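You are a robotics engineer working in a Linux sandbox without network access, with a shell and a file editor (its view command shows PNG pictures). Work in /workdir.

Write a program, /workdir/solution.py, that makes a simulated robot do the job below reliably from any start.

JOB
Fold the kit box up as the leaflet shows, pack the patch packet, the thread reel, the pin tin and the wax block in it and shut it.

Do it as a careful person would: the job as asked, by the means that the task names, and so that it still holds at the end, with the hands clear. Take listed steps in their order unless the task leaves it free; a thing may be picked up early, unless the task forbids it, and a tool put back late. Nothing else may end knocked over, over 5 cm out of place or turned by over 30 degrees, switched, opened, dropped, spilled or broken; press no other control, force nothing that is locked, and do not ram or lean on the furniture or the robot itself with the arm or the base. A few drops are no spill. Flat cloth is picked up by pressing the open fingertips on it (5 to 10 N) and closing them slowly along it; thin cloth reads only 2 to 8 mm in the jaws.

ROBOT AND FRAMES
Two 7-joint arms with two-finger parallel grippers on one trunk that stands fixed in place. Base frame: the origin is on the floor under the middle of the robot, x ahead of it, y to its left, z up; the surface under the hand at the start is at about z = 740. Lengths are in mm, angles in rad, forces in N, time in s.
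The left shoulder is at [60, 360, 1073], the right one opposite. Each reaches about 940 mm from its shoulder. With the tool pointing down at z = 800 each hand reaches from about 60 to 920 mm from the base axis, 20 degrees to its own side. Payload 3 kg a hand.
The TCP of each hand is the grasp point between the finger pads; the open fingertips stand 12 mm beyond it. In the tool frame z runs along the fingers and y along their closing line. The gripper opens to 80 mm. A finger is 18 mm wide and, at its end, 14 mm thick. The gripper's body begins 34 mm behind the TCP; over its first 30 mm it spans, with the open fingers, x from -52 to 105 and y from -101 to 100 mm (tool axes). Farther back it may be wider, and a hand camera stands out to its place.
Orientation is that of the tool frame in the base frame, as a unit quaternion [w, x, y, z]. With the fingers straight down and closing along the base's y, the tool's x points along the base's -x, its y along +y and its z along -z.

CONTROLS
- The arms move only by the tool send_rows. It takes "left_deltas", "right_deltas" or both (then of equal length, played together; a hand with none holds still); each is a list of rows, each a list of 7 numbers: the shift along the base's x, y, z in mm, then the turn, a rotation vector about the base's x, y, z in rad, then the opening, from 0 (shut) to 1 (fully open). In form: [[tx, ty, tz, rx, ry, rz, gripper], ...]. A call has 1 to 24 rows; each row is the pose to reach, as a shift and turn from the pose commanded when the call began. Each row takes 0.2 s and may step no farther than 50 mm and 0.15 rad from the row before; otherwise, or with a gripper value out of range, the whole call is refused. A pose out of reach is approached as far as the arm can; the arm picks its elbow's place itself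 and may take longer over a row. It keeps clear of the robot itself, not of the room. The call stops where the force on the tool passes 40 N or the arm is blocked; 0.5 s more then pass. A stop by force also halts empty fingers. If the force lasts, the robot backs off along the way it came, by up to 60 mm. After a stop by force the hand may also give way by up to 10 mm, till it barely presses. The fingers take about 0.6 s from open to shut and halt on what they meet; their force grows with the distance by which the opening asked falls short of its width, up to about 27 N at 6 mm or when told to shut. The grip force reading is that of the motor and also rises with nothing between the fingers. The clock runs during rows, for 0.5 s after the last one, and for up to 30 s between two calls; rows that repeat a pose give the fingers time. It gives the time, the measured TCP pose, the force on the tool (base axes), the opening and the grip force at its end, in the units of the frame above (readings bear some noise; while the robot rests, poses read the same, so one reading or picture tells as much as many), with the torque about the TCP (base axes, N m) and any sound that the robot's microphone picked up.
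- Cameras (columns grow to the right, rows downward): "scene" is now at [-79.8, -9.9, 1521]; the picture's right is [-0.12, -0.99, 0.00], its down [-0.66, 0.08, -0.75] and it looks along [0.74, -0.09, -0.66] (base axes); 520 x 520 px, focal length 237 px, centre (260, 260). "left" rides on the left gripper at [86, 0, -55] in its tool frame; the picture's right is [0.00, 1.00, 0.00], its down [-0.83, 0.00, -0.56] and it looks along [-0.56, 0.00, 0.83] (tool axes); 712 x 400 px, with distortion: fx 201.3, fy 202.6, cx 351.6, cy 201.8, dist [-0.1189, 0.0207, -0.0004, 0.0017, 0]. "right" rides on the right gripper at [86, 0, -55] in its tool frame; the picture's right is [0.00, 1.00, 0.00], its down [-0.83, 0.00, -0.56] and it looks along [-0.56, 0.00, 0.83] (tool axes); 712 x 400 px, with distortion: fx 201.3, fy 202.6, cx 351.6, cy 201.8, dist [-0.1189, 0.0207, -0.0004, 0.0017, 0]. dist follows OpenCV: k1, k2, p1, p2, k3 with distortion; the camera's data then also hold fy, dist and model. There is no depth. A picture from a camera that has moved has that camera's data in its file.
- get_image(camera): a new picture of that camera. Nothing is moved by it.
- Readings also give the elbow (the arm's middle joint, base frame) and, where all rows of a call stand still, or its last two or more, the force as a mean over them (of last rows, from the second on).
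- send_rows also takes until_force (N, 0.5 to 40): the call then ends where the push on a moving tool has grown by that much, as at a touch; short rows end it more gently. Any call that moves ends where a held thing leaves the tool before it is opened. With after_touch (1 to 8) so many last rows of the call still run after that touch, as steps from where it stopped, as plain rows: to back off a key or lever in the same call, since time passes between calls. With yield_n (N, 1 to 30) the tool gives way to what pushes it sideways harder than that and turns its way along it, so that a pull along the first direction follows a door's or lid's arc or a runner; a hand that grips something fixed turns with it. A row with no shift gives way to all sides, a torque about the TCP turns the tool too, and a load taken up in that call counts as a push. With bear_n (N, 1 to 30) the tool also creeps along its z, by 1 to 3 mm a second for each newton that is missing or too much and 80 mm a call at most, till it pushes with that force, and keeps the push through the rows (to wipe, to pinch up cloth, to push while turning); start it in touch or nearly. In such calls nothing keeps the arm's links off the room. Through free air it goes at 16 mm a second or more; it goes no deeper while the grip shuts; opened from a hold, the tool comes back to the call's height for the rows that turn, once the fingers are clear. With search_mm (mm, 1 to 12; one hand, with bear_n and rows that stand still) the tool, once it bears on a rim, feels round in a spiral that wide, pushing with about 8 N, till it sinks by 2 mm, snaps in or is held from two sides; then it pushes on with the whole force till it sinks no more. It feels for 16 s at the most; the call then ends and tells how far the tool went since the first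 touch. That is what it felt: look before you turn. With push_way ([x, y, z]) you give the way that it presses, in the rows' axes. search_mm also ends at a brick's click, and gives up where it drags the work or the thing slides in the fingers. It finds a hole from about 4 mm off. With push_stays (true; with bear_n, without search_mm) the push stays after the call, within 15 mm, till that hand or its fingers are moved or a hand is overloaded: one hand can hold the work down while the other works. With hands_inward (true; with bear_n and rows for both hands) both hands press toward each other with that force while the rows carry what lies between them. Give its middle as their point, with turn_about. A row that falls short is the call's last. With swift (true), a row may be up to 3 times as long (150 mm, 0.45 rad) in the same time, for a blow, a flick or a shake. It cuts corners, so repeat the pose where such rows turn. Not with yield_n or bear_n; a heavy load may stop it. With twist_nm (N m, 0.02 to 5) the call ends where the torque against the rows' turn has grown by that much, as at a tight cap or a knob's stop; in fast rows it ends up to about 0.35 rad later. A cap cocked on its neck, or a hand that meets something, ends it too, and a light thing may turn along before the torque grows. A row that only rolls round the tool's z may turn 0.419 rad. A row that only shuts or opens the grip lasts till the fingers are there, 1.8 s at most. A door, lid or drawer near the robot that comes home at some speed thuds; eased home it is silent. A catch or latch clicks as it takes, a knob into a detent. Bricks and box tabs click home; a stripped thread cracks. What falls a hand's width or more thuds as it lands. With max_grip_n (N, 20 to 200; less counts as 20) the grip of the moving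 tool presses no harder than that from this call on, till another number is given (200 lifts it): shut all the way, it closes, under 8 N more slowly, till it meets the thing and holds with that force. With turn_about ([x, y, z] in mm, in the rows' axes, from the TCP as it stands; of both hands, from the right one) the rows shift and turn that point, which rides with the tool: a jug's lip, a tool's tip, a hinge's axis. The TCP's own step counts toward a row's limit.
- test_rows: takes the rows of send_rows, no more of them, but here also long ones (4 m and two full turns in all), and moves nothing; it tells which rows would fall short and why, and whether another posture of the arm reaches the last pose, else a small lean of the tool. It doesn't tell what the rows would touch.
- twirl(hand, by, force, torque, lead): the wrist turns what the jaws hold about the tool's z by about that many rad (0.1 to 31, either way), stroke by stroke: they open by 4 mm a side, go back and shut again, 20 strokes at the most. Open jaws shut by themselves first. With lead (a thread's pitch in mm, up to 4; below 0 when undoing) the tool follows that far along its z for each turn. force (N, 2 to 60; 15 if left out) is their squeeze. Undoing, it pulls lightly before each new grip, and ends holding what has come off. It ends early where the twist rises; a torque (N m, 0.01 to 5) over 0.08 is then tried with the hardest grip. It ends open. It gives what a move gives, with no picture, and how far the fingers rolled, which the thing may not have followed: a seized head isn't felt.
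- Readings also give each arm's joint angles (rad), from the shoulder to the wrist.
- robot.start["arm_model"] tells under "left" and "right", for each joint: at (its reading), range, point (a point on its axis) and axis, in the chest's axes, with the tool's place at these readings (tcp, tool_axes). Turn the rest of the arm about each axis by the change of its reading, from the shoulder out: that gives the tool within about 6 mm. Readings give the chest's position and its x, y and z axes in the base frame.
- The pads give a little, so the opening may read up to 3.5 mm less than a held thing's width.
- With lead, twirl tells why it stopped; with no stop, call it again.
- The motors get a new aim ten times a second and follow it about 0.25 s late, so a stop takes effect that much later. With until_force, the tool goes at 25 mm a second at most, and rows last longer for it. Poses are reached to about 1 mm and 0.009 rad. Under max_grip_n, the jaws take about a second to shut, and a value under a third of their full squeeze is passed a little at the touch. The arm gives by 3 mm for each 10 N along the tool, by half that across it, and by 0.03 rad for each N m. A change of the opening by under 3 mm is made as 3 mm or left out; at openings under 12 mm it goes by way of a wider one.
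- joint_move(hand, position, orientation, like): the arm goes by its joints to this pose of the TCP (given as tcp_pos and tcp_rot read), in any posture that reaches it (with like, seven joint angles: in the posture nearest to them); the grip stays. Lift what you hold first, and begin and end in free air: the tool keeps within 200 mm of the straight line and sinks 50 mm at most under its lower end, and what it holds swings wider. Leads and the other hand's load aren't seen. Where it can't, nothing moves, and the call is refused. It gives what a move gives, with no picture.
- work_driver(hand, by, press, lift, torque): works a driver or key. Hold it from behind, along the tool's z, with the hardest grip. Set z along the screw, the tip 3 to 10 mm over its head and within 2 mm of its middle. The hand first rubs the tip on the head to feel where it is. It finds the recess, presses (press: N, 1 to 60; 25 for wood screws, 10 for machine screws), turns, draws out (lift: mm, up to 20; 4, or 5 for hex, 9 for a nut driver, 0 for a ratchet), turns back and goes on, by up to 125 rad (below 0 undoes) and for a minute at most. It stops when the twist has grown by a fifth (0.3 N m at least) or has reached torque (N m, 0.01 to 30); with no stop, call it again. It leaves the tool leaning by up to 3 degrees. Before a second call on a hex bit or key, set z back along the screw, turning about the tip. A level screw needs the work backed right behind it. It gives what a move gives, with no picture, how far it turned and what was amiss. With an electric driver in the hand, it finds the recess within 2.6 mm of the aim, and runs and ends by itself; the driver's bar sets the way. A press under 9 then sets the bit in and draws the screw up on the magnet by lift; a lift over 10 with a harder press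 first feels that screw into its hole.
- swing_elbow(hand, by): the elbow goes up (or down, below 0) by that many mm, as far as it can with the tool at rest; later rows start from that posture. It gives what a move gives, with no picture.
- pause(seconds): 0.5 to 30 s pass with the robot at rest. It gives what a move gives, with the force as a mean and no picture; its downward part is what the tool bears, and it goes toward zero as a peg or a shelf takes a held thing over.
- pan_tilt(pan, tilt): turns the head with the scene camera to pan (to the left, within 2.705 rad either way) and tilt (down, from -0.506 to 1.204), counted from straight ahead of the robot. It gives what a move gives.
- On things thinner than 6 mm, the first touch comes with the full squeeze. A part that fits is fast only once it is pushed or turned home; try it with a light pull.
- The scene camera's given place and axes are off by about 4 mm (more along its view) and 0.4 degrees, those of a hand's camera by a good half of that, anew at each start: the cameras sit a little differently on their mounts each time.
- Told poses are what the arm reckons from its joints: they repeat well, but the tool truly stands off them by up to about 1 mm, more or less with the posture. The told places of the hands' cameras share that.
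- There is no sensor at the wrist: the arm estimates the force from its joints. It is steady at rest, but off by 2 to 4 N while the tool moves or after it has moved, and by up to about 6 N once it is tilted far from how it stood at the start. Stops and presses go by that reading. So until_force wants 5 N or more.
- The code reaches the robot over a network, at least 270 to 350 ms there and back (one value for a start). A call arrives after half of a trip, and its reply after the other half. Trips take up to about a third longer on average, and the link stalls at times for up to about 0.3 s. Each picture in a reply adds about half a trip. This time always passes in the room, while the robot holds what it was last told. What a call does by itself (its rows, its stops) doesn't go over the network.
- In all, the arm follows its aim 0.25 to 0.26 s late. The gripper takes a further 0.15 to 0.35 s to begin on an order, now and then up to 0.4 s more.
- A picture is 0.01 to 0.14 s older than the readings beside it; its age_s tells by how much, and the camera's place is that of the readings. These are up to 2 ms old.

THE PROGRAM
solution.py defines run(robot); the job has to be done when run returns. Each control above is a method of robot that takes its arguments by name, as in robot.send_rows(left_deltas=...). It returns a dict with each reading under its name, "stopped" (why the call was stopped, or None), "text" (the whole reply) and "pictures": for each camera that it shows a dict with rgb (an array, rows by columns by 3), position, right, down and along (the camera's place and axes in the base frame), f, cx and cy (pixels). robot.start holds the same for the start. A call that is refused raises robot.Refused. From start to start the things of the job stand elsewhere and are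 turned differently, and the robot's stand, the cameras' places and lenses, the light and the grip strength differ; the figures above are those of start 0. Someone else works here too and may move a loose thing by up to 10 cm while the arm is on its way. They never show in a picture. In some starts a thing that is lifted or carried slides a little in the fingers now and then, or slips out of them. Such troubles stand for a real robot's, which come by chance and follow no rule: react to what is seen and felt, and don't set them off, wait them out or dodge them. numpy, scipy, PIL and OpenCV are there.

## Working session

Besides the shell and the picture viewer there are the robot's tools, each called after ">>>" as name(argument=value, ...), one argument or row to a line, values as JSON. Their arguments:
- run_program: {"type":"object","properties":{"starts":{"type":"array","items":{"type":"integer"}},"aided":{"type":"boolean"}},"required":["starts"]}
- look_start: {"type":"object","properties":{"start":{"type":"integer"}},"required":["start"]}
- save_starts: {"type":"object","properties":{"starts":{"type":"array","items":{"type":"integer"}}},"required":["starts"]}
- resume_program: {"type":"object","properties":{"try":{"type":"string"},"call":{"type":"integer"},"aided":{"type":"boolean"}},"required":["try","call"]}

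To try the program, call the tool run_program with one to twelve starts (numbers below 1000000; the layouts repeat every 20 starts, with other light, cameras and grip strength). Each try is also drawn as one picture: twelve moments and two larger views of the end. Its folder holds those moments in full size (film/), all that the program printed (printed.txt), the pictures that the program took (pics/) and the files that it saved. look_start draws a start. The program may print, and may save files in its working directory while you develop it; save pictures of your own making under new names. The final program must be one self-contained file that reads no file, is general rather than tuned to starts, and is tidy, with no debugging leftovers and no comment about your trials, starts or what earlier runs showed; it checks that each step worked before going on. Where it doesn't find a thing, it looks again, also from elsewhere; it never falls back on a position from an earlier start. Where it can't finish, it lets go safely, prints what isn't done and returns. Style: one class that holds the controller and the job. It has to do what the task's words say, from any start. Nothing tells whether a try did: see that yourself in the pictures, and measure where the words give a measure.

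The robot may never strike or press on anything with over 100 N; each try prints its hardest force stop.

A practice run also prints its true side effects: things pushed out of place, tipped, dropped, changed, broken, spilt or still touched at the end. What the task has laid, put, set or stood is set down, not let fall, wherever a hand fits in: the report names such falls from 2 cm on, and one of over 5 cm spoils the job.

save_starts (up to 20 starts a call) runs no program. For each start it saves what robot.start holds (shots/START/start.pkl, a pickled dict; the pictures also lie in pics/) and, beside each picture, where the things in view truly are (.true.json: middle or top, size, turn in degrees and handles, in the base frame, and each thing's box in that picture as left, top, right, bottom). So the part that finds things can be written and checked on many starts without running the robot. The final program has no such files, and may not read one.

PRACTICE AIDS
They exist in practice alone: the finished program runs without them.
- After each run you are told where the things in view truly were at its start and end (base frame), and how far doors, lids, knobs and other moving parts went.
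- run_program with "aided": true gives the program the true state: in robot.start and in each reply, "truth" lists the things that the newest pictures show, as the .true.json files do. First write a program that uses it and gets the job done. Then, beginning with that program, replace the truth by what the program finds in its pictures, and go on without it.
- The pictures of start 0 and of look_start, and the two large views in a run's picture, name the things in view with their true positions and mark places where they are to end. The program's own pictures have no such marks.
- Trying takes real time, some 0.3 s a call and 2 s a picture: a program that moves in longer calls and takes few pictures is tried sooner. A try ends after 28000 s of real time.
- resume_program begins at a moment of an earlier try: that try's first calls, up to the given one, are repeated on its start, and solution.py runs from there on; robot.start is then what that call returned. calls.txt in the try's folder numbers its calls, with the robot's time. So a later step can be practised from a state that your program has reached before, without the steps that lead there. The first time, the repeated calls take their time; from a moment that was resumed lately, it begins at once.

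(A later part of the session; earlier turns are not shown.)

```bash
cd /workdir && ls && cat main.py
```

```text
L
col.py
kin.py
m.py
main.py
old
pics
rect.py
runs
shots
solution.py
start0
tv.py
v
"""Fold the kit box, pack the four things in it and shut it.

Box frame: X to the box's right, Y towards its lid, Z up from the table; mm and degrees.
A place is (x, y, yaw) on the table. A hand pose is (x, y, z, azimuth of the hand's camera,
lean towards x, lean towards y, opening); with no lean the fingers point straight down.
"""
import cv2
import numpy as np
from scipy.spatial.transform import Rotation

L, R = 'left', 'right'
OTHER = {L: R, R: L}
TABLE = 740.0
SHOULDER = {L: (60, 360, 1073), R: (60, -360, 1073)}
WRIST_MIDDLE = {L: -45, R: 45}      # camera azimuth at mid wrist travel, from the way to the shoulder
WRIST_LENGTH, WRIST_REACH = 330, 770
TIP, TIP_CORNER = (0, 0, 12), (-9, 0, 12)
HOVER = 105                         # fingertip height that clears the walls

FRONT_STATION = (490, -135, 180)    # both arms reach the sides and the front wall here
BACK_STATION = (480, 45, 180)       # and the lid here

MID = 1.5                           # creases lie in the middle of the card
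WALL, SIDE_X, EAR_Y, FLOOR_Y, LID_X, LID_Y, FLAP_Y = 51, 86.5, 78.3, 81.6, 82, 132.6, 286


def box_panels():
    """Panel name: (parent, point on its crease, crease axis, outline as it lies flat)."""
    def rect(half, y0, y1):
        return [(-half, y0), (half, y0), (half, y1), (-half, y1)]

    panels = {
        'floor': (None, None, None, rect(SIDE_X, -FLOOR_Y, FLOOR_Y)),
        'front wall': ('floor', (0, -FLOOR_Y), (-1, 0), rect(87, -LID_Y, -FLOOR_Y)),
        'wall top': ('front wall', (0, -LID_Y), (-1, 0), rect(83, -139.3, -LID_Y)),
        'inner wall': ('wall top', (0, -139.3), (-1, 0), rect(82, -188.5, -139.3)),
        'back wall': ('floor', (0, FLOOR_Y), (1, 0), rect(86, FLOOR_Y, LID_Y)),
        'lid': ('back wall', (0, LID_Y), (1, 0), rect(LID_X, LID_Y, FLAP_Y)),
        'lid flap': ('lid', (0, FLAP_Y), (1, 0), [(-76, FLAP_Y), (76, FLAP_Y), (65, 328), (-65, 328)]),
    }
    side = np.array([(SIDE_X, -EAR_Y), (137.8, -EAR_Y), (137.8, EAR_Y), (SIDE_X, EAR_Y)])
    ear = np.array([(89, EAR_Y), (136, EAR_Y), (136, 119), (127, 136.5), (89, 136.5)])
    wing = np.array([(LID_X, 139), (96, 146), (112, 163), (125, 187), (125, 263), (LID_X, 279)])
    for name, s in ((R, 1), (L, -1)):
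        panels[name + ' side'] = ('floor', (s * SIDE_X, 0), (0, -s), side * (s, 1))
        panels[name + ' front ear'] = (name + ' side', (0, -EAR_Y), (-1, 0), ear * (s, -1))
        panels[name + ' back ear'] = (name + ' side', (0, EAR_Y), (1, 0), ear * (s, 1))
        panels[name + ' lid wing'] = ('lid', (s * LID_X, 0), (0, -s), wing * (s, 1))
    return panels


def cos(degrees):
    return np.cos(np.radians(degrees))


def sin(degrees):
    return np.sin(np.radians(degrees))


def wrap(degrees):
    return (degrees + 180) % 360 - 180


def way(degrees):
    return np.array([cos(degrees), sin(degrees)])


def turn(vector):
    """Rotation matrix of a rotation vector in degrees."""
    return cv2.Rodrigues(np.radians(np.array(vector, float)))[0]


def tool_axes(pose):
    return turn([-pose[5], pose[4], 0]) @ turn([0, 0, pose[3]]) @ np.diag([1.0, -1, -1])


def placed(points, place):
    """Points of a thing's own frame, in the base frame."""
    return np.asarray(points, float) @ turn([0, 0, place[2]]).T + (place[0], place[1], TABLE)


def between(a, b, share):
    """The place that lies so far along from place a to place b."""
    return np.array(a) + share * np.array([b[0] - a[0], b[1] - a[1], wrap(b[2] - a[2])])


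def prism(outline, low, high):
    return np.array([(x, y, z) for z in (low, high) for x, y in outline], float)


def cuboid(x0, x1, y0, y1, z0, z1):
    return prism([(x0, y0), (x1, y0), (x1, y1), (x0, y1)], z0, z1)


def ring(radius, corners):
    return [radius * way(90 + 360 * k / corners) for k in range(corners)]


def edge_points(solid, spacing=5):
    """Points along the edges of a prism's two faces."""
    return np.vstack([np.linspace(a, b, int(np.linalg.norm(b - a) / spacing) + 2)
                      for face in np.split(solid, 2) for a, b in zip(face, np.roll(face, 1, axis=0))])


def hand_solids(opening):
    """The gripper as boxes in the tool frame: body, back block, camera, wrist and fingers."""
    solids = [cuboid(-32, 32, -100, 100, -125, -34), cuboid(-52, 0, -16, 16, -100, -45),
              cuboid(0, 105, -22, 22, -100, -49), cuboid(-60, 60, -70, 70, -300, -125)]
    for s in (1, -1):
        pad = opening / 2
        solids += [cuboid(-9, 9, s * pad, s * (pad + 14), -6, 12),
                   cuboid(-9, 9, s * (pad + 2), s * (pad + 20), -20, -6),
                   cuboid(-9, 9, s * (pad + 6), s * (pad + 26), -34, -20)]
    return solids


PANELS = box_panels()

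# looks: convex parts by colour; grips: (hand azimuth, width) in the thing's frame;
# slot: X and Y where it is lowered into the box, and the Y to which it is then slid.
THINGS = {
    'patch packet': dict(
        solid=cuboid(-62.5, 62.5, -23, 23, 0, 20), symmetry=180, slot=(-32, 2, 8),
        looks={'pale': [cuboid(-18, 18, -23, 23, 0, 20)],
               'card': [cuboid(-62.5, -20, -23, 23, 0, 20), cuboid(20, 62.5, -23, 23, 0, 20)]},
        grips=[(0, 46), (180, 46)]),
    'thread reel': dict(
        solid=prism(ring(20, 18), 0, 28), symmetry=20, slot=(33, 35, 55),
        looks={'pale': [prism(ring(20, 18), 25.5, 28)]},
        grips=[(a, 40) for a in range(0, 360, 20)]),
    'pin tin': dict(
        solid=cuboid(-29, 29, -18, 18, 0, 19), symmetry=180, slot=(33, -18, 5.5),
        looks={'red': [cuboid(-29, 29, -18, 18, 0, 19)]},
        grips=[(0, 36), (180, 36), (90, 58), (270, 58)]),
    'wax block': dict(
        solid=prism(ring(20.8, 6), 0, 18), symmetry=60, slot=(33, -49, -45),
        looks={'yellow': [prism(ring(20.8, 6), 0, 18)]},
        grips=[(a, 36) for a in range(30, 360, 60)]),
}
GRIP_HEIGHT = 6.5                   # fingertips over a held thing's underside


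class KitBoxJob:
    """Drives both arms and does the job. A step that goes wrong raises RuntimeError."""

    def __init__(self, robot):
        self.robot = robot
        self.reply = robot.start
        self.aim = {}                               # commanded pose of each hand
        for hand in (L, R):
            self.aim[hand] = self.measured(hand)
        self.pressing = {L: None, R: None}          # the hold with which a hand pins the box
        self.box = None                             # place of the box
        self.fold = dict.fromkeys(PANELS, 0.0)      # angle of each crease
        self.things = {}                            # place of each thing
        self.packed = []
        self.card_colour = {}                       # the card's colour in each camera
        self.leaflet = np.zeros((0, 3))             # points on the leaflet
        self.bare = None                            # map of the free table

    # ---- Moving ----

    def unwind(self, hand, position, azimuth):
        """The azimuth, give or take whole turns, that lies within the wrist's travel."""
        x, y = np.subtract(SHOULDER[hand][:2], position[:2])
        middle = np.degrees(np.arctan2(y, x)) % 360 + WRIST_MIDDLE[hand]
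        return middle + wrap(azimuth - middle), abs(wrap(azimuth - middle))

    def measured(self, hand):
        w, x, y, z = self.reply[hand + '_tcp_rot']
        axes = Rotation.from_quat([x, y, z, w]).as_matrix()
        position = np.array(self.reply[hand + '_tcp_pos'], float)
        back = -axes[:, 2]
        lean = back[:2] / max(np.hypot(*back[:2]), 1e-9) * np.degrees(np.arccos(np.clip(back[2], -1, 1)))
        camera = turn([lean[1], -lean[0], 0]) @ axes[:, 0]
        azimuth = np.degrees(np.arctan2(camera[1], camera[0]))
        if hand in self.aim:
            azimuth = self.aim[hand][3] + wrap(azimuth - self.aim[hand][3])
        else:
            azimuth = self.unwind(hand, position, azimuth)[0]
        return np.array([*position, azimuth, *lean, self.reply[hand + '_width']])

    def force(self, hand):
        return np.array(self.reply[hand + '_contact_force'], float)

    def at(self, hand, x, y, z, azimuth, opening=0, lean=(0, 0), point=TIP, place=None):
        """The pose that puts a point of the tool at x, y, z of a place's frame (by default the box's)."""
        place = self.box if place is None else place
        position = placed((x, y, z), place)
        pose = np.array([*position, self.unwind(hand, position, azimuth + place[2])[0],
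                         *(turn([0, 0, place[2]])[:2, :2] @ lean), opening])
        pose[:3] -= tool_axes(pose) @ point
        return pose

    def changed(self, pose, height=None, rise=0, opening=None):
        pose = pose.copy()
        pose[2] = (pose[2] if height is None else TABLE + 12 + height) + rise
        pose[6] = pose[6] if opening is None else opening
        return pose

    def move(self, ways, step=40, **options):
        """Take the hands through their lists of poses together, by at most step mm a row."""
        rows = {}
        for hand, poses in ways.items():
            rows[hand], a = [], self.aim[hand]
            for b in poses:
                d = b - a
                size = max(np.linalg.norm(d[:3]) / step, (abs(d[3]) + np.hypot(d[4], d[5])) / 7.4)
                rows[hand] += list(np.linspace(a, b, max(1, int(np.ceil(size - 1e-6))) + 1)[1:])
                a = b
        count = max(map(len, rows.values()))
        heard = ''
        for first in range(0, count, 24):
            call, ends = {}, {}
            for hand, poses in rows.items():
                poses = (poses + [poses[-1]] * count)[first:min(first + 24, count)]
                a, ends[hand] = self.aim[hand], poses[-1].copy()
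                call[hand + '_deltas'] = [
                    [*map(float, b[:3] - a[:3]),
                     *map(float, Rotation.from_matrix(tool_axes(b) @ tool_axes(a).T).as_rotvec()),
                     float(np.clip(b[6] / 80, 0, 1))] for b in poses]
            self.reply = self.robot.send_rows(**call, **options)
            heard += self.reply.get('heard') or ''
            self.aim.update(ends)
            if self.reply['stopped']:
                for hand in rows:
                    self.aim[hand][:6] = self.measured(hand)[:6]
                raise RuntimeError(self.reply['stopped'])
        return heard

    def fly(self, hand, poses, step=40):
        """Move through free air, and make up for it if the arm ends off its aim."""
        self.move({hand: poses}, step)
        for _ in range(2):
            now = self.measured(hand)
            if np.abs(now - poses[-1])[:6].max() < 1.6:
                return
            self.aim[hand][:6] = now[:6]
            self.move({hand: poses[-1:]}, 20)
        if np.abs(self.measured(hand) - poses[-1])[:6].max() > 6:
            self.aim[hand][:6] = self.measured(hand)[:6]
            raise RuntimeError(f'the {hand} hand falls short of its aim')

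    def rise(self, hand, height=HOVER):
        if self.pressing[hand]:
            self.pressing[hand] = None
            self.move({hand: [self.changed(self.aim[hand], rise=14)]}, 4)
        if self.aim[hand][2] < TABLE + height:
            self.move({hand: [self.changed(self.aim[hand], height)]})

    def travel(self, hand, *poses):
        """Leave the work upwards and go through these poses."""
        self.rise(hand)
        self.fly(hand, list(poses))

    def rest(self, hand):
        """Put a hand at its own side, out of the head camera's way."""
        place = (420, np.sign(SHOULDER[hand][1]) * 420, 180)
        self.rise(hand, 180)
        self.fly(hand, [self.at(hand, 0, 0, 240, 0, 80, place=place)])

    def hold(self, hand, x, y, azimuth, opening=0, lean=(0, 0), z=3, force=23):
        """Pin the box to the table with the fingertips."""
        spec = (x, y, azimuth, opening, lean, z)
        if self.pressing[hand] == spec:
            return

        def over(height):
            return self.at(hand, x, y, z + height, azimuth, opening, lean)

        self.travel(hand, over(max(55, HOVER - z)))
        self.move({hand: [over(9)]}, 25)
        idle = self.force(hand)[2]
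        self.pressing[hand] = spec
        trial = force / 4
        self.move({hand: [over(h) for h in (6, 4, 2.8, 2, 1.4, 0.8, 0.2, -0.4, -1, -trial / 3, -trial / 2,
                                            -trial * 0.75, -trial)]})
        depth = np.clip(trial * force / max(self.force(hand)[2] - idle, 1), 3, 12)
        self.move({hand: [over(-depth)]}, 2)
        if self.force(hand)[2] - idle < force / 3:
            raise RuntimeError(f'the {hand} hand does not bear on the box')

    # ---- Seeing ----

    def picture(self, camera):
        self.reply = self.robot.get_image(camera=camera)
        return self.reply['pictures'][camera]

    def view(self, camera):
        """A new picture, undistorted, as maps of how well each pixel fits each colour (-1 to 1)."""
        picture = self.picture(camera)
        focal, size = (355, (780, 780)) if camera == 'scene' else (300, (1100, 620))
        given = np.array([[picture['f'], 0, picture['cx'] - 0.5],
                          [0, picture.get('fy', picture['f']), picture['cy'] - 0.5], [0, 0, 1]])
        ideal = np.array([[focal, 0, size[0] / 2], [0, focal, size[1] / 2], [0, 0, 1]])
        maps = cv2.initUndistortRectifyMap(given, np.array(picture.get('dist', np.zeros(5)), float), None,
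                                           ideal, size, cv2.CV_32FC1)
        rgb = cv2.GaussianBlur(np.asarray(picture['rgb'], np.float32), (0, 0), 0.6)
        rgb = cv2.remap(rgb, *maps, cv2.INTER_LINEAR, borderValue=(-1e6,) * 3)
        view = dict(position=np.array(picture['position']), seen=rgb[..., 0] >= 0,
                    matrix=ideal @ np.array([picture['right'], picture['down'], picture['along']]))
        view['seen'] &= self.outline(view, self.hands_in_view(camera), grow=4) == 0
        r, g, b = np.log(np.maximum(rgb, 0) + 4).transpose(2, 0, 1)
        colour = np.dstack([r - g, g - b, g])
        if camera not in self.card_colour:
            self.card_colour[camera] = self.card_sample(view, colour)
        red, yellow, light = (colour - self.card_colour[camera].astype(np.float32)).transpose(2, 0, 1)
        fits = {'card': (red + yellow + 0.12) / 0.1,
                'red': np.minimum((red - yellow - 0.35) / 0.25, (red - 0.1) / 0.1),
                'yellow': np.minimum((yellow - 0.27) / 0.2, (yellow - red - 0.15) / 0.15),
                'pale': np.minimum.reduce([(-0.168 - yellow) / 0.035, (red + 0.205) / 0.035, (light - 0.02) / 0.2]),
                'table': np.minimum(1.7 - np.hypot(red + 0.12, yellow + 0.125) / 0.035, (light + 0.4) / 0.2),
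                'mat': np.minimum(1.7 - np.hypot(red + 0.235, yellow + 0.335) / 0.05, (0.2 - light) / 0.1)}
        view.update({name: np.clip(fit, -1, 1) * view['seen'] for name, fit in fits.items()})
        return view

    def hands_in_view(self, camera):
        solids = []
        for hand in (L, R):
            pose = self.measured(hand)
            parts = hand_solids(pose[6])
            if hand == camera:
                parts = [cuboid(-22, 22, -98, 98, -60, -34)] + parts[4:]
            solids += [edge_points(part, 12) @ tool_axes(pose).T + pose[:3] for part in parts]
        return solids

    def card_sample(self, view, colour):
        """The card's colour: read off the box, or before that is found, judged from the table's."""
        if self.box is None:
            table = self.outline(view, [placed(cuboid(350, 900, -400, 300, 0, 0), (0, 0, 0))]) > 0
            samples = colour[table & view['seen']]
            low, high = np.percentile(samples[:, 0] + samples[:, 1], (5, 95))
            middling = np.abs(samples[:, 0] + samples[:, 1] - 0.58 * high - 0.42 * low) < 0.08
            return np.median(samples[middling], axis=0) + (0.12, 0.125, -0.22)
        card = (self.outline(view, [placed(part, self.box) for part in self.box_solids()]) > 0) & view['seen']
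        if card.sum() < 500:
            raise RuntimeError('the box is not in view')
        return np.median(colour[card], axis=0)

    def outline(self, view, solids, grow=0):
        """Mask of the pixels that these convex solids (base frame) cover."""
        mask = np.zeros(view['seen'].shape, np.uint8)
        for solid in solids:
            points = (solid - view['position']) @ view['matrix'].T
            points = points[points[:, 2] > 8]
            if len(points) > 2:
                pixels = np.round(16 * points[:, :2] / points[:, 2:]).astype(np.int32)
                cv2.fillConvexPoly(mask, cv2.convexHull(pixels), 1, shift=4)
        return cv2.dilate(mask, np.ones((2 * grow + 1,) * 2, np.uint8)) if grow else mask

    def score(self, view, looks, place):
        """How much of the right colours a thing at this place would cover."""
        total = 0.0
        for colour, solids in looks.items():
            mask = self.outline(view, [placed(solid, place) for solid in solids])
            total += cv2.mean(view[colour], mask)[0] * cv2.countNonZero(mask)
        return total

    def refine(self, view, looks, place, step, turn_step):
        """Climb to the place that fits best, by ever smaller steps."""
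        place = np.array(place, float)
        best = self.score(view, looks, place)
        steps = np.array([step, step, turn_step], float)
        while steps[0] > 0.3:
            before = best
            for change in np.vstack([np.diag(steps), -np.diag(steps)]):
                score = self.score(view, looks, place + change)
                if score > best:
                    place, best = place + change, score
            if best == before:
                steps /= 2
        return place

    def contrast(self, view, looks, place):
        """How clearly the thing's rim stands out at this place: 1 at best, 0 if it is not there."""
        inside = outside = 0.0
        for colour, solids in looks.items():
            mask = self.outline(view, [placed(solid, place) for solid in solids])
            kernel = np.ones((13, 13), np.uint8)
            inner = (mask > cv2.erode(mask, kernel)) & view['seen']
            outer = (mask < cv2.dilate(mask, kernel)) & view['seen']
            if min(inner.sum(), outer.sum()) < 30:
                return 0.0
            inside += view[colour][inner].mean()
            outside += view[colour][outer].mean()
        return (inside - outside) / 2 / len(looks)

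    def top_view(self, view, colour, area, height, cell):
        """A colour's map over the area (x0, x1, y0, y1) at this height; rows go along y."""
        x, y = np.meshgrid(np.arange(*area[:2], cell), np.arange(*area[2:], cell))
        points = (np.dstack([x, y, np.full(x.shape, TABLE + height)]) - view['position']) @ view['matrix'].T
        pixels = np.where(points[..., 2:] > 8, points[..., :2] / np.maximum(points[..., 2:], 8), -9)
        return cv2.remap(view[colour], pixels.astype(np.float32), None, cv2.INTER_LINEAR)

    def search(self, view, looks, area, yaws, cell):
        """The place in the area where the thing's top matches best, and how well (1 at best)."""
        corners = np.vstack(sum(looks.values(), []))
        maps = {colour: self.top_view(view, colour, area, corners[:, 2].max(), cell) for colour in looks}
        rim = int(12 / cell)
        half = int(np.hypot(corners[:, 0], corners[:, 1]).max() / cell) + rim + 1
        best = (None, -9)
        for yaw in yaws:
            match = 0
            for colour, solids in looks.items():
                inner = np.zeros((2 * half + 1,) * 2, np.uint8)
                for solid in solids:
                    pixels = np.round(placed(solid, (0, 0, yaw))[:, :2] / cell + half).astype(np.int32)
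                    cv2.fillConvexPoly(inner, cv2.convexHull(pixels), 1)
                outer = cv2.dilate(inner, np.ones((2 * rim + 1,) * 2, np.uint8)) - inner
                kernel = (inner / inner.sum() - outer / outer.sum()) / 2 / len(looks)
                match = match + cv2.filter2D(maps[colour], -1, kernel, borderType=cv2.BORDER_CONSTANT)
            row, column = np.unravel_index(match.argmax(), match.shape)
            if match.max() > best[1]:
                best = (np.array([area[0] + column * cell, area[2] + row * cell, yaw], float), match.max())
        return best

    def box_solids(self, **angles):
        """The panels in the box frame, folded as far as is known."""
        fold = {**self.fold, **angles}
        frames, solids = {}, []
        for name, (parent, point, axis, outline) in PANELS.items():
            rotation, shift = frames.get(parent, (np.eye(3), np.array([0, 0, MID])))
            if parent:
                bend, point = turn(np.array([*axis, 0]) * fold[name]), np.array([*point, 0])
                rotation, shift = rotation @ bend, shift + rotation @ (point - bend @ point)
            frames[name] = rotation, shift
            solids.append(prism(outline, -MID, MID) @ rotation.T + shift)
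        return solids

    def fit_box(self, view, place, step=16):
        """Fit the box's place to the picture; tells whether it fits well."""
        looks = {'card': self.box_solids()}
        place = self.refine(view, looks, place, step, step / 4)
        good = self.contrast(view, looks, place) > 0.6
        if good:
            self.box = place
        return good

    def fit_angle(self, view, panel, low, high):
        angles = np.arange(low, high + 1, 2.0)
        scores = [self.score(view, {'card': self.box_solids(**{panel: a})}, self.box) for a in angles]
        self.fold[panel] = angles[np.argmax(scores)]

    def look(self, camera, **ranges):
        """Find the box anew, and the angles of the named panels within their ranges."""
        view = self.view(camera)
        before = self.box.copy()
        if not self.fit_box(view, self.box):
            looks = {'card': self.box_solids()}
            places = [self.box + (x, y, yaw) for x in range(-120, 121, 30) for y in range(-120, 121, 30)
                      for yaw in range(-36, 37, 12)]
            if not self.fit_box(view, max(places, key=lambda place: self.score(view, looks, place))):
                raise RuntimeError('the box is not where it was')
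        for _ in range(2 if ranges else 0):
            for panel, (low, high) in ranges.items():
                self.fit_angle(view, panel, low, high)
            self.fit_box(view, self.box, 2)
        if np.abs(self.box - before).max() > 12:
            self.pressing = {hand: spec and 'off its spot' for hand, spec in self.pressing.items()}
        return view

    def check(self, camera, panel, scan, low, high):
        """Look whether a panel has come to stand between two angles."""
        self.look(camera, **{panel: scan})
        if not low <= self.fold[panel] <= high:
            raise RuntimeError(f'the {panel} stands at {self.fold[panel]:.0f} degrees')

    def without_box(self, view):
        """The view with the box taken for background."""
        hidden = self.outline(view, [placed(part, self.box) for part in self.box_solids()], grow=2) > 0
        return {**view, 'card': np.where(hidden, np.float32(-0.5), view['card'])}

    def find_thing(self, view, name, area, cell):
        """A thing's place within the area, or None."""
        thing = THINGS[name]
        view = self.without_box(view)
        known = [placed(THINGS[other]['solid'], place) for other, place in self.things.items()
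                 if other != name and self.contrast(view, THINGS[other]['looks'], place) > 0.45]
        hidden = self.outline(view, known + [self.leaflet], grow=2) > 0
        view.update({colour: np.where(hidden, np.float32(-0.5), view[colour]) for colour in thing['looks']})
        place, match = self.search(view, thing['looks'], area, range(0, thing['symmetry'], 20), cell)
        return self.refine(view, thing['looks'], place, 4, 8) if match > 0.4 else None

    def survey(self):
        """Find the box, the leaflet, the free table and the things with the head's camera."""
        area, cell = (200, 1010, -520, 560), 4
        for hand in (L, R):
            self.rest(hand)
        if self.box is None:
            self.card_colour.clear()
            view = self.view('scene')
            place, _ = self.search(view, {'card': self.box_solids()}, area, range(0, 360, 4), 6)
            if not self.fit_box(view, place, 4):
                raise RuntimeError('the box is not seen')
            self.card_colour.clear()
        view = self.look('scene')
        view['free'] = np.maximum(view['table'], view['mat'])
        self.bare = cv2.medianBlur(self.top_view(view, 'free', area, 0, cell), 5) > -0.3, area, cell
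        self.find_leaflet(view)
        self.things = {name: self.things[name] for name in self.packed}
        for name in THINGS:
            if name not in self.packed:
                place = self.find_thing(view, name, (250, 1010, -330, 520), 3)
                if place is not None:
                    self.things[name] = place

    def find_leaflet(self, view):
        """Note the big thing that stands at the back of the table, so as to keep off it."""
        area, cell = (680, 1000, -480, 320), 4
        box = self.outline(view, [placed(part, self.box) for part in self.box_solids()], grow=3)
        view['standing'] = ((cv2.medianBlur(view['free'], 3) < -0.3) & view['seen'] & (box == 0)).astype(np.float32)
        mask = (self.top_view(view, 'standing', area, 0, cell) > 0.5).astype(np.uint8)
        mask = cv2.morphologyEx(mask, cv2.MORPH_CLOSE, np.ones((3, 3), np.uint8))
        mask = cv2.morphologyEx(mask, cv2.MORPH_OPEN, np.ones((36, 8), np.uint8))
        if len(rows):
            foot = columns < columns.min() + 12
            x, y0, y1 = area[0] + cell * columns.min(), *(area[2] + cell * np.percentile(rows[foot], (0, 100)))
            self.leaflet = np.array([(x + 0.7 * z, y, TABLE + z) for z in range(0, 270, 10)
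                                     for y in np.linspace(y0, y1, 40)])
```

```bash
cd /workdir && cat old/core.py old/ops.py
```

```text
import numpy as np, pickle
from scipy.spatial.transform import Rotation as Rot
np.set_printoptions(precision=1,suppress=True,linewidth=200)
LOG=open('log.txt','w')
def log(*a): LOG.write(' '.join(str(x) for x in a)+'\n'); LOG.flush()
def A(*a): return np.array(a,float)
def rv(v): return Rot.from_rotvec(v).as_matrix()
def Rz(d): return rv([0,0,np.radians(d)])
def sind(d): return np.sin(np.radians(d))
def cosd(d): return np.cos(np.radians(d))
def wrap(d): return (d+180)%360-180
TABLE=740.0
SH={'left':A(60,360),'right':A(60,-360)}
MID={'left':-45,'right':45}
def tool(s):
    """s = x,y,z,azimuth,lean_x,lean_y,opening"""
    return rv(np.radians([-s[5],s[4],0]))@Rz(s[3])@np.diag([1.,-1,-1])
class Stopped(Exception): pass
class C:
    def __init__(s,robot):
        s.robot=robot; s.r=robot.start; s.cmd={}; s.T={}; s.snaps=[]; s.o=A(0,0,TABLE); s.yaw=0
        for h in SH:
            s.cmd[h]=s.measured(h); f=s.r[h+'_contact_force'][2]
            if f>12: s.cmd[h][2]-=(f+1)/2.9
            if s.cmd[h][6]<6: s.cmd[h][6]=0
            if s.cmd[h][6]>78: s.cmd[h][6]=80
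        s.truth(s.r)
    def unwind(s,h,p,az):
        d=SH[h]-p[:2]; mid=np.degrees(np.arctan2(d[1],d[0]))%360+MID[h]
        return mid+wrap(az-mid)
    def measured(s,h):
        q=s.r[h+'_tcp_rot']; R=Rot.from_quat([q[1],q[2],q[3],q[0]]).as_matrix(); p=np.array(s.r[h+'_tcp_pos'])
        up=-R[:,2]; t=np.degrees(np.arccos(np.clip(up[2],-1,1))); l=up[:2]/max(np.hypot(*up[:2]),1e-9)*t
        x=rv(np.radians([l[1],-l[0],0]))@R[:,0]; az=np.degrees(np.arctan2(x[1],x[0]))
        az=s.cmd[h][3]+wrap(az-s.cmd[h][3]) if h in s.cmd else s.unwind(h,p,az)
        return A(*p,az,*l,s.r[h+'_width'])
    def truth(s,r):
        s.last=r.get('truth',[])
        for t in s.last: s.T[t['name']]=t
    def frame(s):
        b=s.T['kit box']; s.o=A(b['centre'][0],b['centre'][1],TABLE); s.yaw=b['yaw']
    def ang(s,n): return s.T['kit box '+n]['now']
    def at(s,h,X,Y,Z,az,g=0,lean=(0,0),pt=(0,0,12)):
        """pose that puts the tool point pt at X,Y,Z of the box frame"""
        B=Rz(s.yaw); p=s.o+B@A(X,Y,Z)
        v=A(*p,s.unwind(h,p,az+s.yaw),*(B[:2,:2]@A(*lean)),g)
        v[:3]-=tool(v)@A(*pt); return v
    def up(s,h,z,g=None):
        v=s.cmd[h].copy(); v[2]=TABLE+z
        if g is not None: v[6]=g
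        return v
    def F(s,h): return Rz(-s.yaw)@np.array(s.r[h+'_contact_force'])
    def snap(s,tag=''):
        out=[]
        for t in s.last:
            if t['name']=='kit box': out.append(f"box{t['centre'][:2]} y{t['yaw']} t{t['tilt']}")
            elif 'now' in t and t['name'].startswith('kit') and abs(t['now'])>1.5: out.append(f"{''.join(w[0] for w in t['name'].split()[2:]).upper()}={t['now']:.0f}")
        log('   #',len(s.snaps),tag,' '.join(out))
        s.snaps.append(dict(tag=tag,T=dict(s.T),m={h:s.measured(h) for h in SH},q={h:s.r[h+'_joint angles'] for h in SH}))
        pickle.dump(s.snaps,open('snaps.pkl','wb'))
    def pic(s,c,tag=''):
        r=s.robot.get_image(camera=c); s.truth(r); s.snap(tag+' pic '+c); return r['pictures'].get(c)
    def path(s,h,wps,v,w):
        a=s.cmd[h]; out=[]
        for b in wps:
            d=b-a; n=max(1,int(np.ceil(max(np.linalg.norm(d[:3])/v,(abs(d[3])+np.hypot(d[4],d[5]))/w)-1e-6)))
            out+=[a+d*k/n for k in range(1,n+1)]; a=b
        return out
    def move(s,left=None,right=None,v=40,w=7.4,tag='',**kw):
        P={h:s.path(h,x,v,w) for h,x in (('left',left),('right',right)) if x is not None}
        n=max(len(p) for p in P.values())
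        for h in P: P[h]+=[P[h][-1]]*(n-len(P[h]))
        for i in range(0,n,24):
            args={}
            for h in P:
                a=s.cmd[h]; R0=tool(a)
                args[h+'_deltas']=[[float(x) for x in (*(b[:3]-a[:3]),*Rot.from_matrix(tool(b)@R0.T).as_rotvec(),np.clip(b[6]/80,0,1))] for b in P[h][i:i+24]]
            if type(s.robot).__name__=='Fake': s.robot.plan({h:P[h][i:i+24] for h in P},tag,s)
            r=s.robot.send_rows(**args,**kw); s.r=r; s.truth(r)
            for h in P:
                s.cmd[h]=P[h][i:i+24][-1].copy(); m=s.measured(h); B=Rz(-s.yaw)
                err=B@(m-s.cmd[h])[:3]
                if r['stopped'] or 'bear_n' in kw: s.cmd[h][:6]=m[:6]
                if tag or r['stopped'] or np.abs(err).max()>8:
                    log(f"{tag} {h[0]} tcp{B@(m[:3]-s.o)} e{err} F{s.F(h)} w={r[h+'_width']} gf={r[h+'_grasp_force']} {(r['stopped'] or '')[:70]}")
            odd=[l for l in r['text'].split('\n') if any(w in l for w in('short','clear','reach','limit','lean')) ]
            if odd: log('    EXTRA',' / '.join(odd)[:400])
            extra={k:r[k] for k in r if not (k.startswith(('left','right','chest','head','stopped','stops so')) or k in('text','t','truth','pictures'))}
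            if extra: log('    EXTRA',extra)
            if r['stopped']:
                if 'until_force' not in kw: s.snap('STOP'); raise Stopped(r['stopped'])
                break
        if tag: s.snap(tag)
        return r
HZ=1.5
def hold(c,h,X,Y,az,g=0,lean=(0,0),pt=(0,0,12),force=23,Z=3):
    P=lambda z:c.at(h,X,Y,Z+z,az,g,lean,pt)
    c.move(**{h:[P(9)]},v=25); f0=c.F(h)[2]
    c.move(**{h:[P(z) for z in (6,4,2.8,2,1.4,.8,.2,-.4,-1,-1.8,-3,-4.5,-6)]}); d=np.clip(6*force/max(c.F(h)[2]-f0,1),3,12)
    c.move(**{h:[P(-d)]},v=2,tag='hold')
def letgo(c,h,z=110):
    c.move(**{h:[c.up(h,c.cmd[h][2]-TABLE+14)]},v=4); c.move(**{h:[c.up(h,z)]})
def best(c,h,X,Y,az):
    """az or az+180, whichever suits the wrist"""
    p=c.at(h,X,Y,0,az)[:2]; d=SH[h]-p; mid=np.degrees(np.arctan2(d[1],d[0]))+MID[h]
    return az if abs(wrap(az+c.yaw-mid))<=90 else az+180
def lift(c,h,k,n,hinge,L,along,az,I=12):
    """raise a flat panel by its cut edge; k holds. n: outward direction"""
    n=A(*n); along=A(*along); k0=c.cmd[k].copy(); N=np.r_[Rz(c.yaw)[:2,:2]@n,0,0,0,0,0]
    def edge(t,i,dz=-.7): return c.at(h,*(n*(hinge+L*cosd(t)-i+14)+along),dz+L*sind(t),az)
    c.move(**{h:[edge(0,-12,90),edge(0,-12,14)]}); c.move(**{h:[edge(0,-10,4),edge(0,-8,1),edge(0,-6)]},v=2)
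    S=[(0,i) for i in np.arange(-4.5,4.6,1.5)]+[(0,7),(2,I-2),(5,I),(9,I),(13,I),(18,I),(24,I),(30,I),(36,I-1),(42,I-2),(48,I-4),(54,I-5),(60,I-6)]
    share=lambda i:max(0,i-3)/2
    c.move(**{h:[edge(t,i-share(i)) for t,i in S],k:[k0+N*share(i) for t,i in S]},tag='lift')
    c.move(**{h:[edge(60,i) for i in(0,-6,-16,-30,-45)],k:[k0]*5}); c.move(**{h:[c.up(h,100)]},tag='rel')
def bend(c,h,n,hinge,L,along,az,top,secs=0,lean=(0,0)):
    n=A(*n); along=A(*along); r=L-10
    def P(d,z,k=0): return c.at(h,*(n*(d+14)+along),z,az,0,A(*lean)*k)
    def push(t):
        k=np.clip((t-60)/60,0,1)
        if t<=90: return P(hinge+L*cosd(t)+1.5*sind(t),max(5,HZ+L*sind(t)-10),k)
        return P(hinge+r*cosd(t)+1.5*sind(t),HZ+r*sind(t)-1.5*cosd(t),k)
    c.move(**{h:[P(hinge+L+10,90),P(hinge+L+10,14)]})
    c.move(**{h:[P(hinge+L+5,5)]+[push(t) for t in np.arange(top,14,-7)[::-1]]},v=8,tag='over')
    if secs: c.robot.pause(seconds=secs)
    c.move(**{h:[push(t) for t in np.arange(top,85,-10)]+[P(hinge+25,r),P(hinge+45,r),P(hinge+45,90)]},v=14,tag='rel')
def rehold(c,h,X,Y,az,g,z=75):
    c.move(**{h:[c.up(h,c.cmd[h][2]-TABLE+14)]},v=4); c.move(**{h:[c.up(h,z),c.at(h,X,Y,z-12,az,g)]}); hold(c,h,X,Y,az,g)
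def ear(c,h,s,e,top,z=17,r=44,secs=0,flip=0,steps=0):
    """s: side (+1 right), e: end (-1 front); the finger's side face stays flat on the ear"""
    def P(t,z=z,off=0):
        u=A(-s*sind(t),e*cosd(t)); m=A(s*cosd(t),e*sind(t))
        d=t-np.clip(t,-25,140); w=9*cosd(d)+14*abs(sind(d))
        v=c.at(h,*(A(s*88,e*78.3)+r*u+m*(1.5+w+off)),z,90-90*s+s*e*60+flip); v[3]+=s*e*(t-d-60); return v
    c.move(**{h:[c.up(h,max(95,c.cmd[h][2]-TABLE)),P(-25,95,24),P(-25,z,24),P(-25,z,4)]}); c.move(**{h:[P(t) for t in(-20,-13,-6)]},v=6)
    if steps:
        for t in range(0,top+1,20): c.move(**{h:[P(max(0,t-14)),P(max(0,t-7)),P(t)]},v=6,tag=f'ear{t}')
    else: c.move(**{h:[P(t) for t in np.linspace(0,top,23)]},v=7,tag='ear')
    if secs: c.robot.pause(seconds=secs)
    c.move(**{h:[P(t) for t in np.linspace(top,78,11)]+[P(78,z,10),P(78,85,10)]},v=25,tag='rel')
    if e>0: return
    N=lambda x,z:c.at(h,s*(88+x+14),e*50,z,90-90*s+s*e*90+flip)
    c.move(**{h:[N(25,75),N(25,36),N(10,36)]},v=25); c.move(**{h:[N(-2.5,36)]*2},v=2,tag='nudge'); c.move(**{h:[N(15,36),N(15,85)]},v=25,tag='rel')

def pinch(c,h,X,Y,z,az,out):
    c.move(**{h:[c.at(h,X+out,Y,90,az,80),c.at(h,X+out,Y,z,az,80)]},v=25)
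    c.move(**{h:[c.at(h,X+out*k,Y,z,az,80*k) for k in np.linspace(1,0,8)]+[c.at(h,X,Y,z,az,0)]*2},tag='pinch')
def carry(c,h,X,Y,z,az,x,y,yaw,g=80):
    """slide the box to a new place by a pinched upright panel"""
    o,y0,az0=c.o.copy(),c.yaw,c.cmd[h][3]; turn=wrap(yaw-y0); P=[]
    for k in np.linspace(0,1,12):
        c.o=o+(A(x,y,TABLE)-o)*k; c.yaw=y0+turn*k; v=c.at(h,X,Y,z+1,az,0); v[3]=az0+turn*k; P.append(v)
    c.move(**{h:P},v=15,w=4,tag='moved')
    if type(c.robot).__name__=='Fake': c.robot.box=[x,y,yaw]
    v=c.cmd[h].copy(); v[6]=g; c.move(**{h:[v]*2}); c.move(**{h:[c.up(h,100)]},tag='free')
def chain(t1,t2,t3):
    d=lambda a:A(-cosd(a),sind(a))
    h2=A(-81.6,HZ)+51*d(t1); h3=h2+6.7*d(t1+t2); f=t1+t2+t3
    return h3,d(f),A(-sind(f),-cosd(f)),A(-81.6,HZ),d(t1),A(-sind(t1),-cosd(t1))
def front(c,h,k,X=18,steps=1):
    lift(c,h,k,(0,-1),132.6,54.9,(X,0),0)
    def P(t1,t23,g=42):
        """the inner finger on the inner wall; the outer one comes to lie on the front wall"""
        h3,d,m,*_=chain(t1,t23*.55,t23*.45); f=t1+t23
        if f<=90: Q=h3+48.2*d+m*1.5; Q[1]=max(5,Q[1]-10); y=Q[0]-14
        elif f<=180: Q=h3+38.2*d+m*1.5; y=Q[0]-14
        else: Q=h3+np.interp(f,[180,260],[24.2,26])*d+m*1.5; y=Q[0]
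        if f>=180: g=y+83.1+3
        return c.at(h,X,y-g/2,Q[1],0,g)
    c.move(**{h:[c.at(h,X,-235,90,0,42),c.at(h,X,-235,14,0,42)]}); c.move(**{h:[c.at(h,X,-230,5,0,42),P(0,10)]},v=4)
    K=[(0,10),(0,30),(10,45),(40,50),(65,52),(85,55),(91,70),(91,89),(90,110),(90,130),(90,150),(90,165),(90,178)]
    for a,b in zip(K,K[1:]):
        c.move(**{h:[P(*(A(*a)+(A(*b)-a)*u)) for u in np.linspace(.25,1,4)]},v=5,tag=f'{b}')
    c.move(**{h:[c.at(h,X,-85,24,0,14),c.at(h,X,-85,6,0,14)]},v=2)
    c.move(**{h:[c.at(h,X,-85,-6,0,14)]*6},v=1,tag='click')
    c.move(**{h:[c.at(h,X,-80,10,0,14),c.at(h,X,-78.3,14,0,40),c.at(h,X,-78.3,14,0,40),c.at(h,X,-78.3,100,0,40)]},v=10,tag='rel')
def bend2(c,h,n,hinge,L,along,az,top,secs=0,half=14,lean=(0,0)):
    """half: how far the pushing face stands from the tool's axis"""
    n=A(*n); along=A(*along); r=L-9
    def P(d,z,k=0): return c.at(h,*(n*(d+half)+along),z,az,0,A(*lean)*k)
    def push(t):
        k=np.clip((t-60)/60,0,1)
        if t<=90: return P(hinge+L*cosd(t)+1.5*sind(t),max(5,HZ+L*sind(t)-9),k)
        return P(hinge+r*cosd(t)+1.5*sind(t),HZ+r*sind(t)-1.5*cosd(t),k)
    c.move(**{h:[P(hinge+L+10,90),P(hinge+L+10,14)]})
    c.move(**{h:[P(hinge+L+5,5)]+[push(t) for t in np.arange(top,14,-8)[::-1]]},v=8,tag='over')
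    if secs: c.robot.pause(seconds=secs)
    c.move(**{h:[push(t) for t in np.arange(top,95,-10)]+[P(hinge+12,r),P(hinge+30,r),P(hinge+30,90)]},v=14,tag='rel')
def lidpose(c,h,a,b,d,lam,i=0,X=0):
    """back wall at a, lid at b to it; the finger's tip corner d from the lid's hinge (or its side face on the lid's end)"""
    f=a+b; u=A(cosd(f),sind(f)); n=A(sind(f),-cosd(f)); B=A(81.6,HZ)+51*A(cosd(a),sind(a))
    if f+lam<90: p=B+(154.9-i)*u+(154.9-d)*A(-sind(lam),-cosd(lam))
    else: p=B+d*u+(1.5-i)*n
    return c.at(h,X,p[0],p[1],90,0,(0,lam),pt=(-9,0,12))
def presser(c,h,force=14):
    c.move(**{h:[c.at(h,0,-83,110,270,0,(0,-35))]}); hold(c,h,0,-83,270,0,(0,-35),force=force,Z=54)
def presser(c,h,force=14,lam=38):
    c.move(**{h:[c.at(h,0,-83,110,270,0,(0,-lam))]}); hold(c,h,0,-83,270,0,(0,-lam),force=force,Z=54)
def raise_back(c,R):
    def W(a,g=0,back=0):
        p=A(81.6,HZ)+140*A(cosd(a),sind(a))+21*A(-sind(a),cosd(a))+back*A(sind(38-a),cosd(38-a))
        return c.at(R,-82,p[0],p[1],90,g,(0,38-a))
    c.move(right=[W(0,30,110),W(0,30,40)]); c.move(right=[W(0,30)],v=10); c.move(right=[W(0,0)]*3,tag='pinch')
    c.move(right=[W(u) for u in np.linspace(3,60,16)],v=12,tag='60')
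    c.move(right=[W(u) for u in np.linspace(55,28,6)]+[W(28,30)]*4+[W(28,30,90)],v=20,tag='free')
def stand_lid(c,R):
    P=lambda *a,**k:lidpose(c,R,*a,**k)
    c.move(right=[c.at(R,0,330,170,90,0,(0,30)),c.at(R,0,330,60,90,0,(0,45),pt=(-9,0,12))])
    c.move(right=[P(a,0,130,45) for a in range(15,71,5)]+[P(a,0,130-(a-70)*2,45) for a in range(75,91,5)],v=20,tag='90')
    c.move(right=[P(90,2,40,45,1)],v=10,tag='d40')
```

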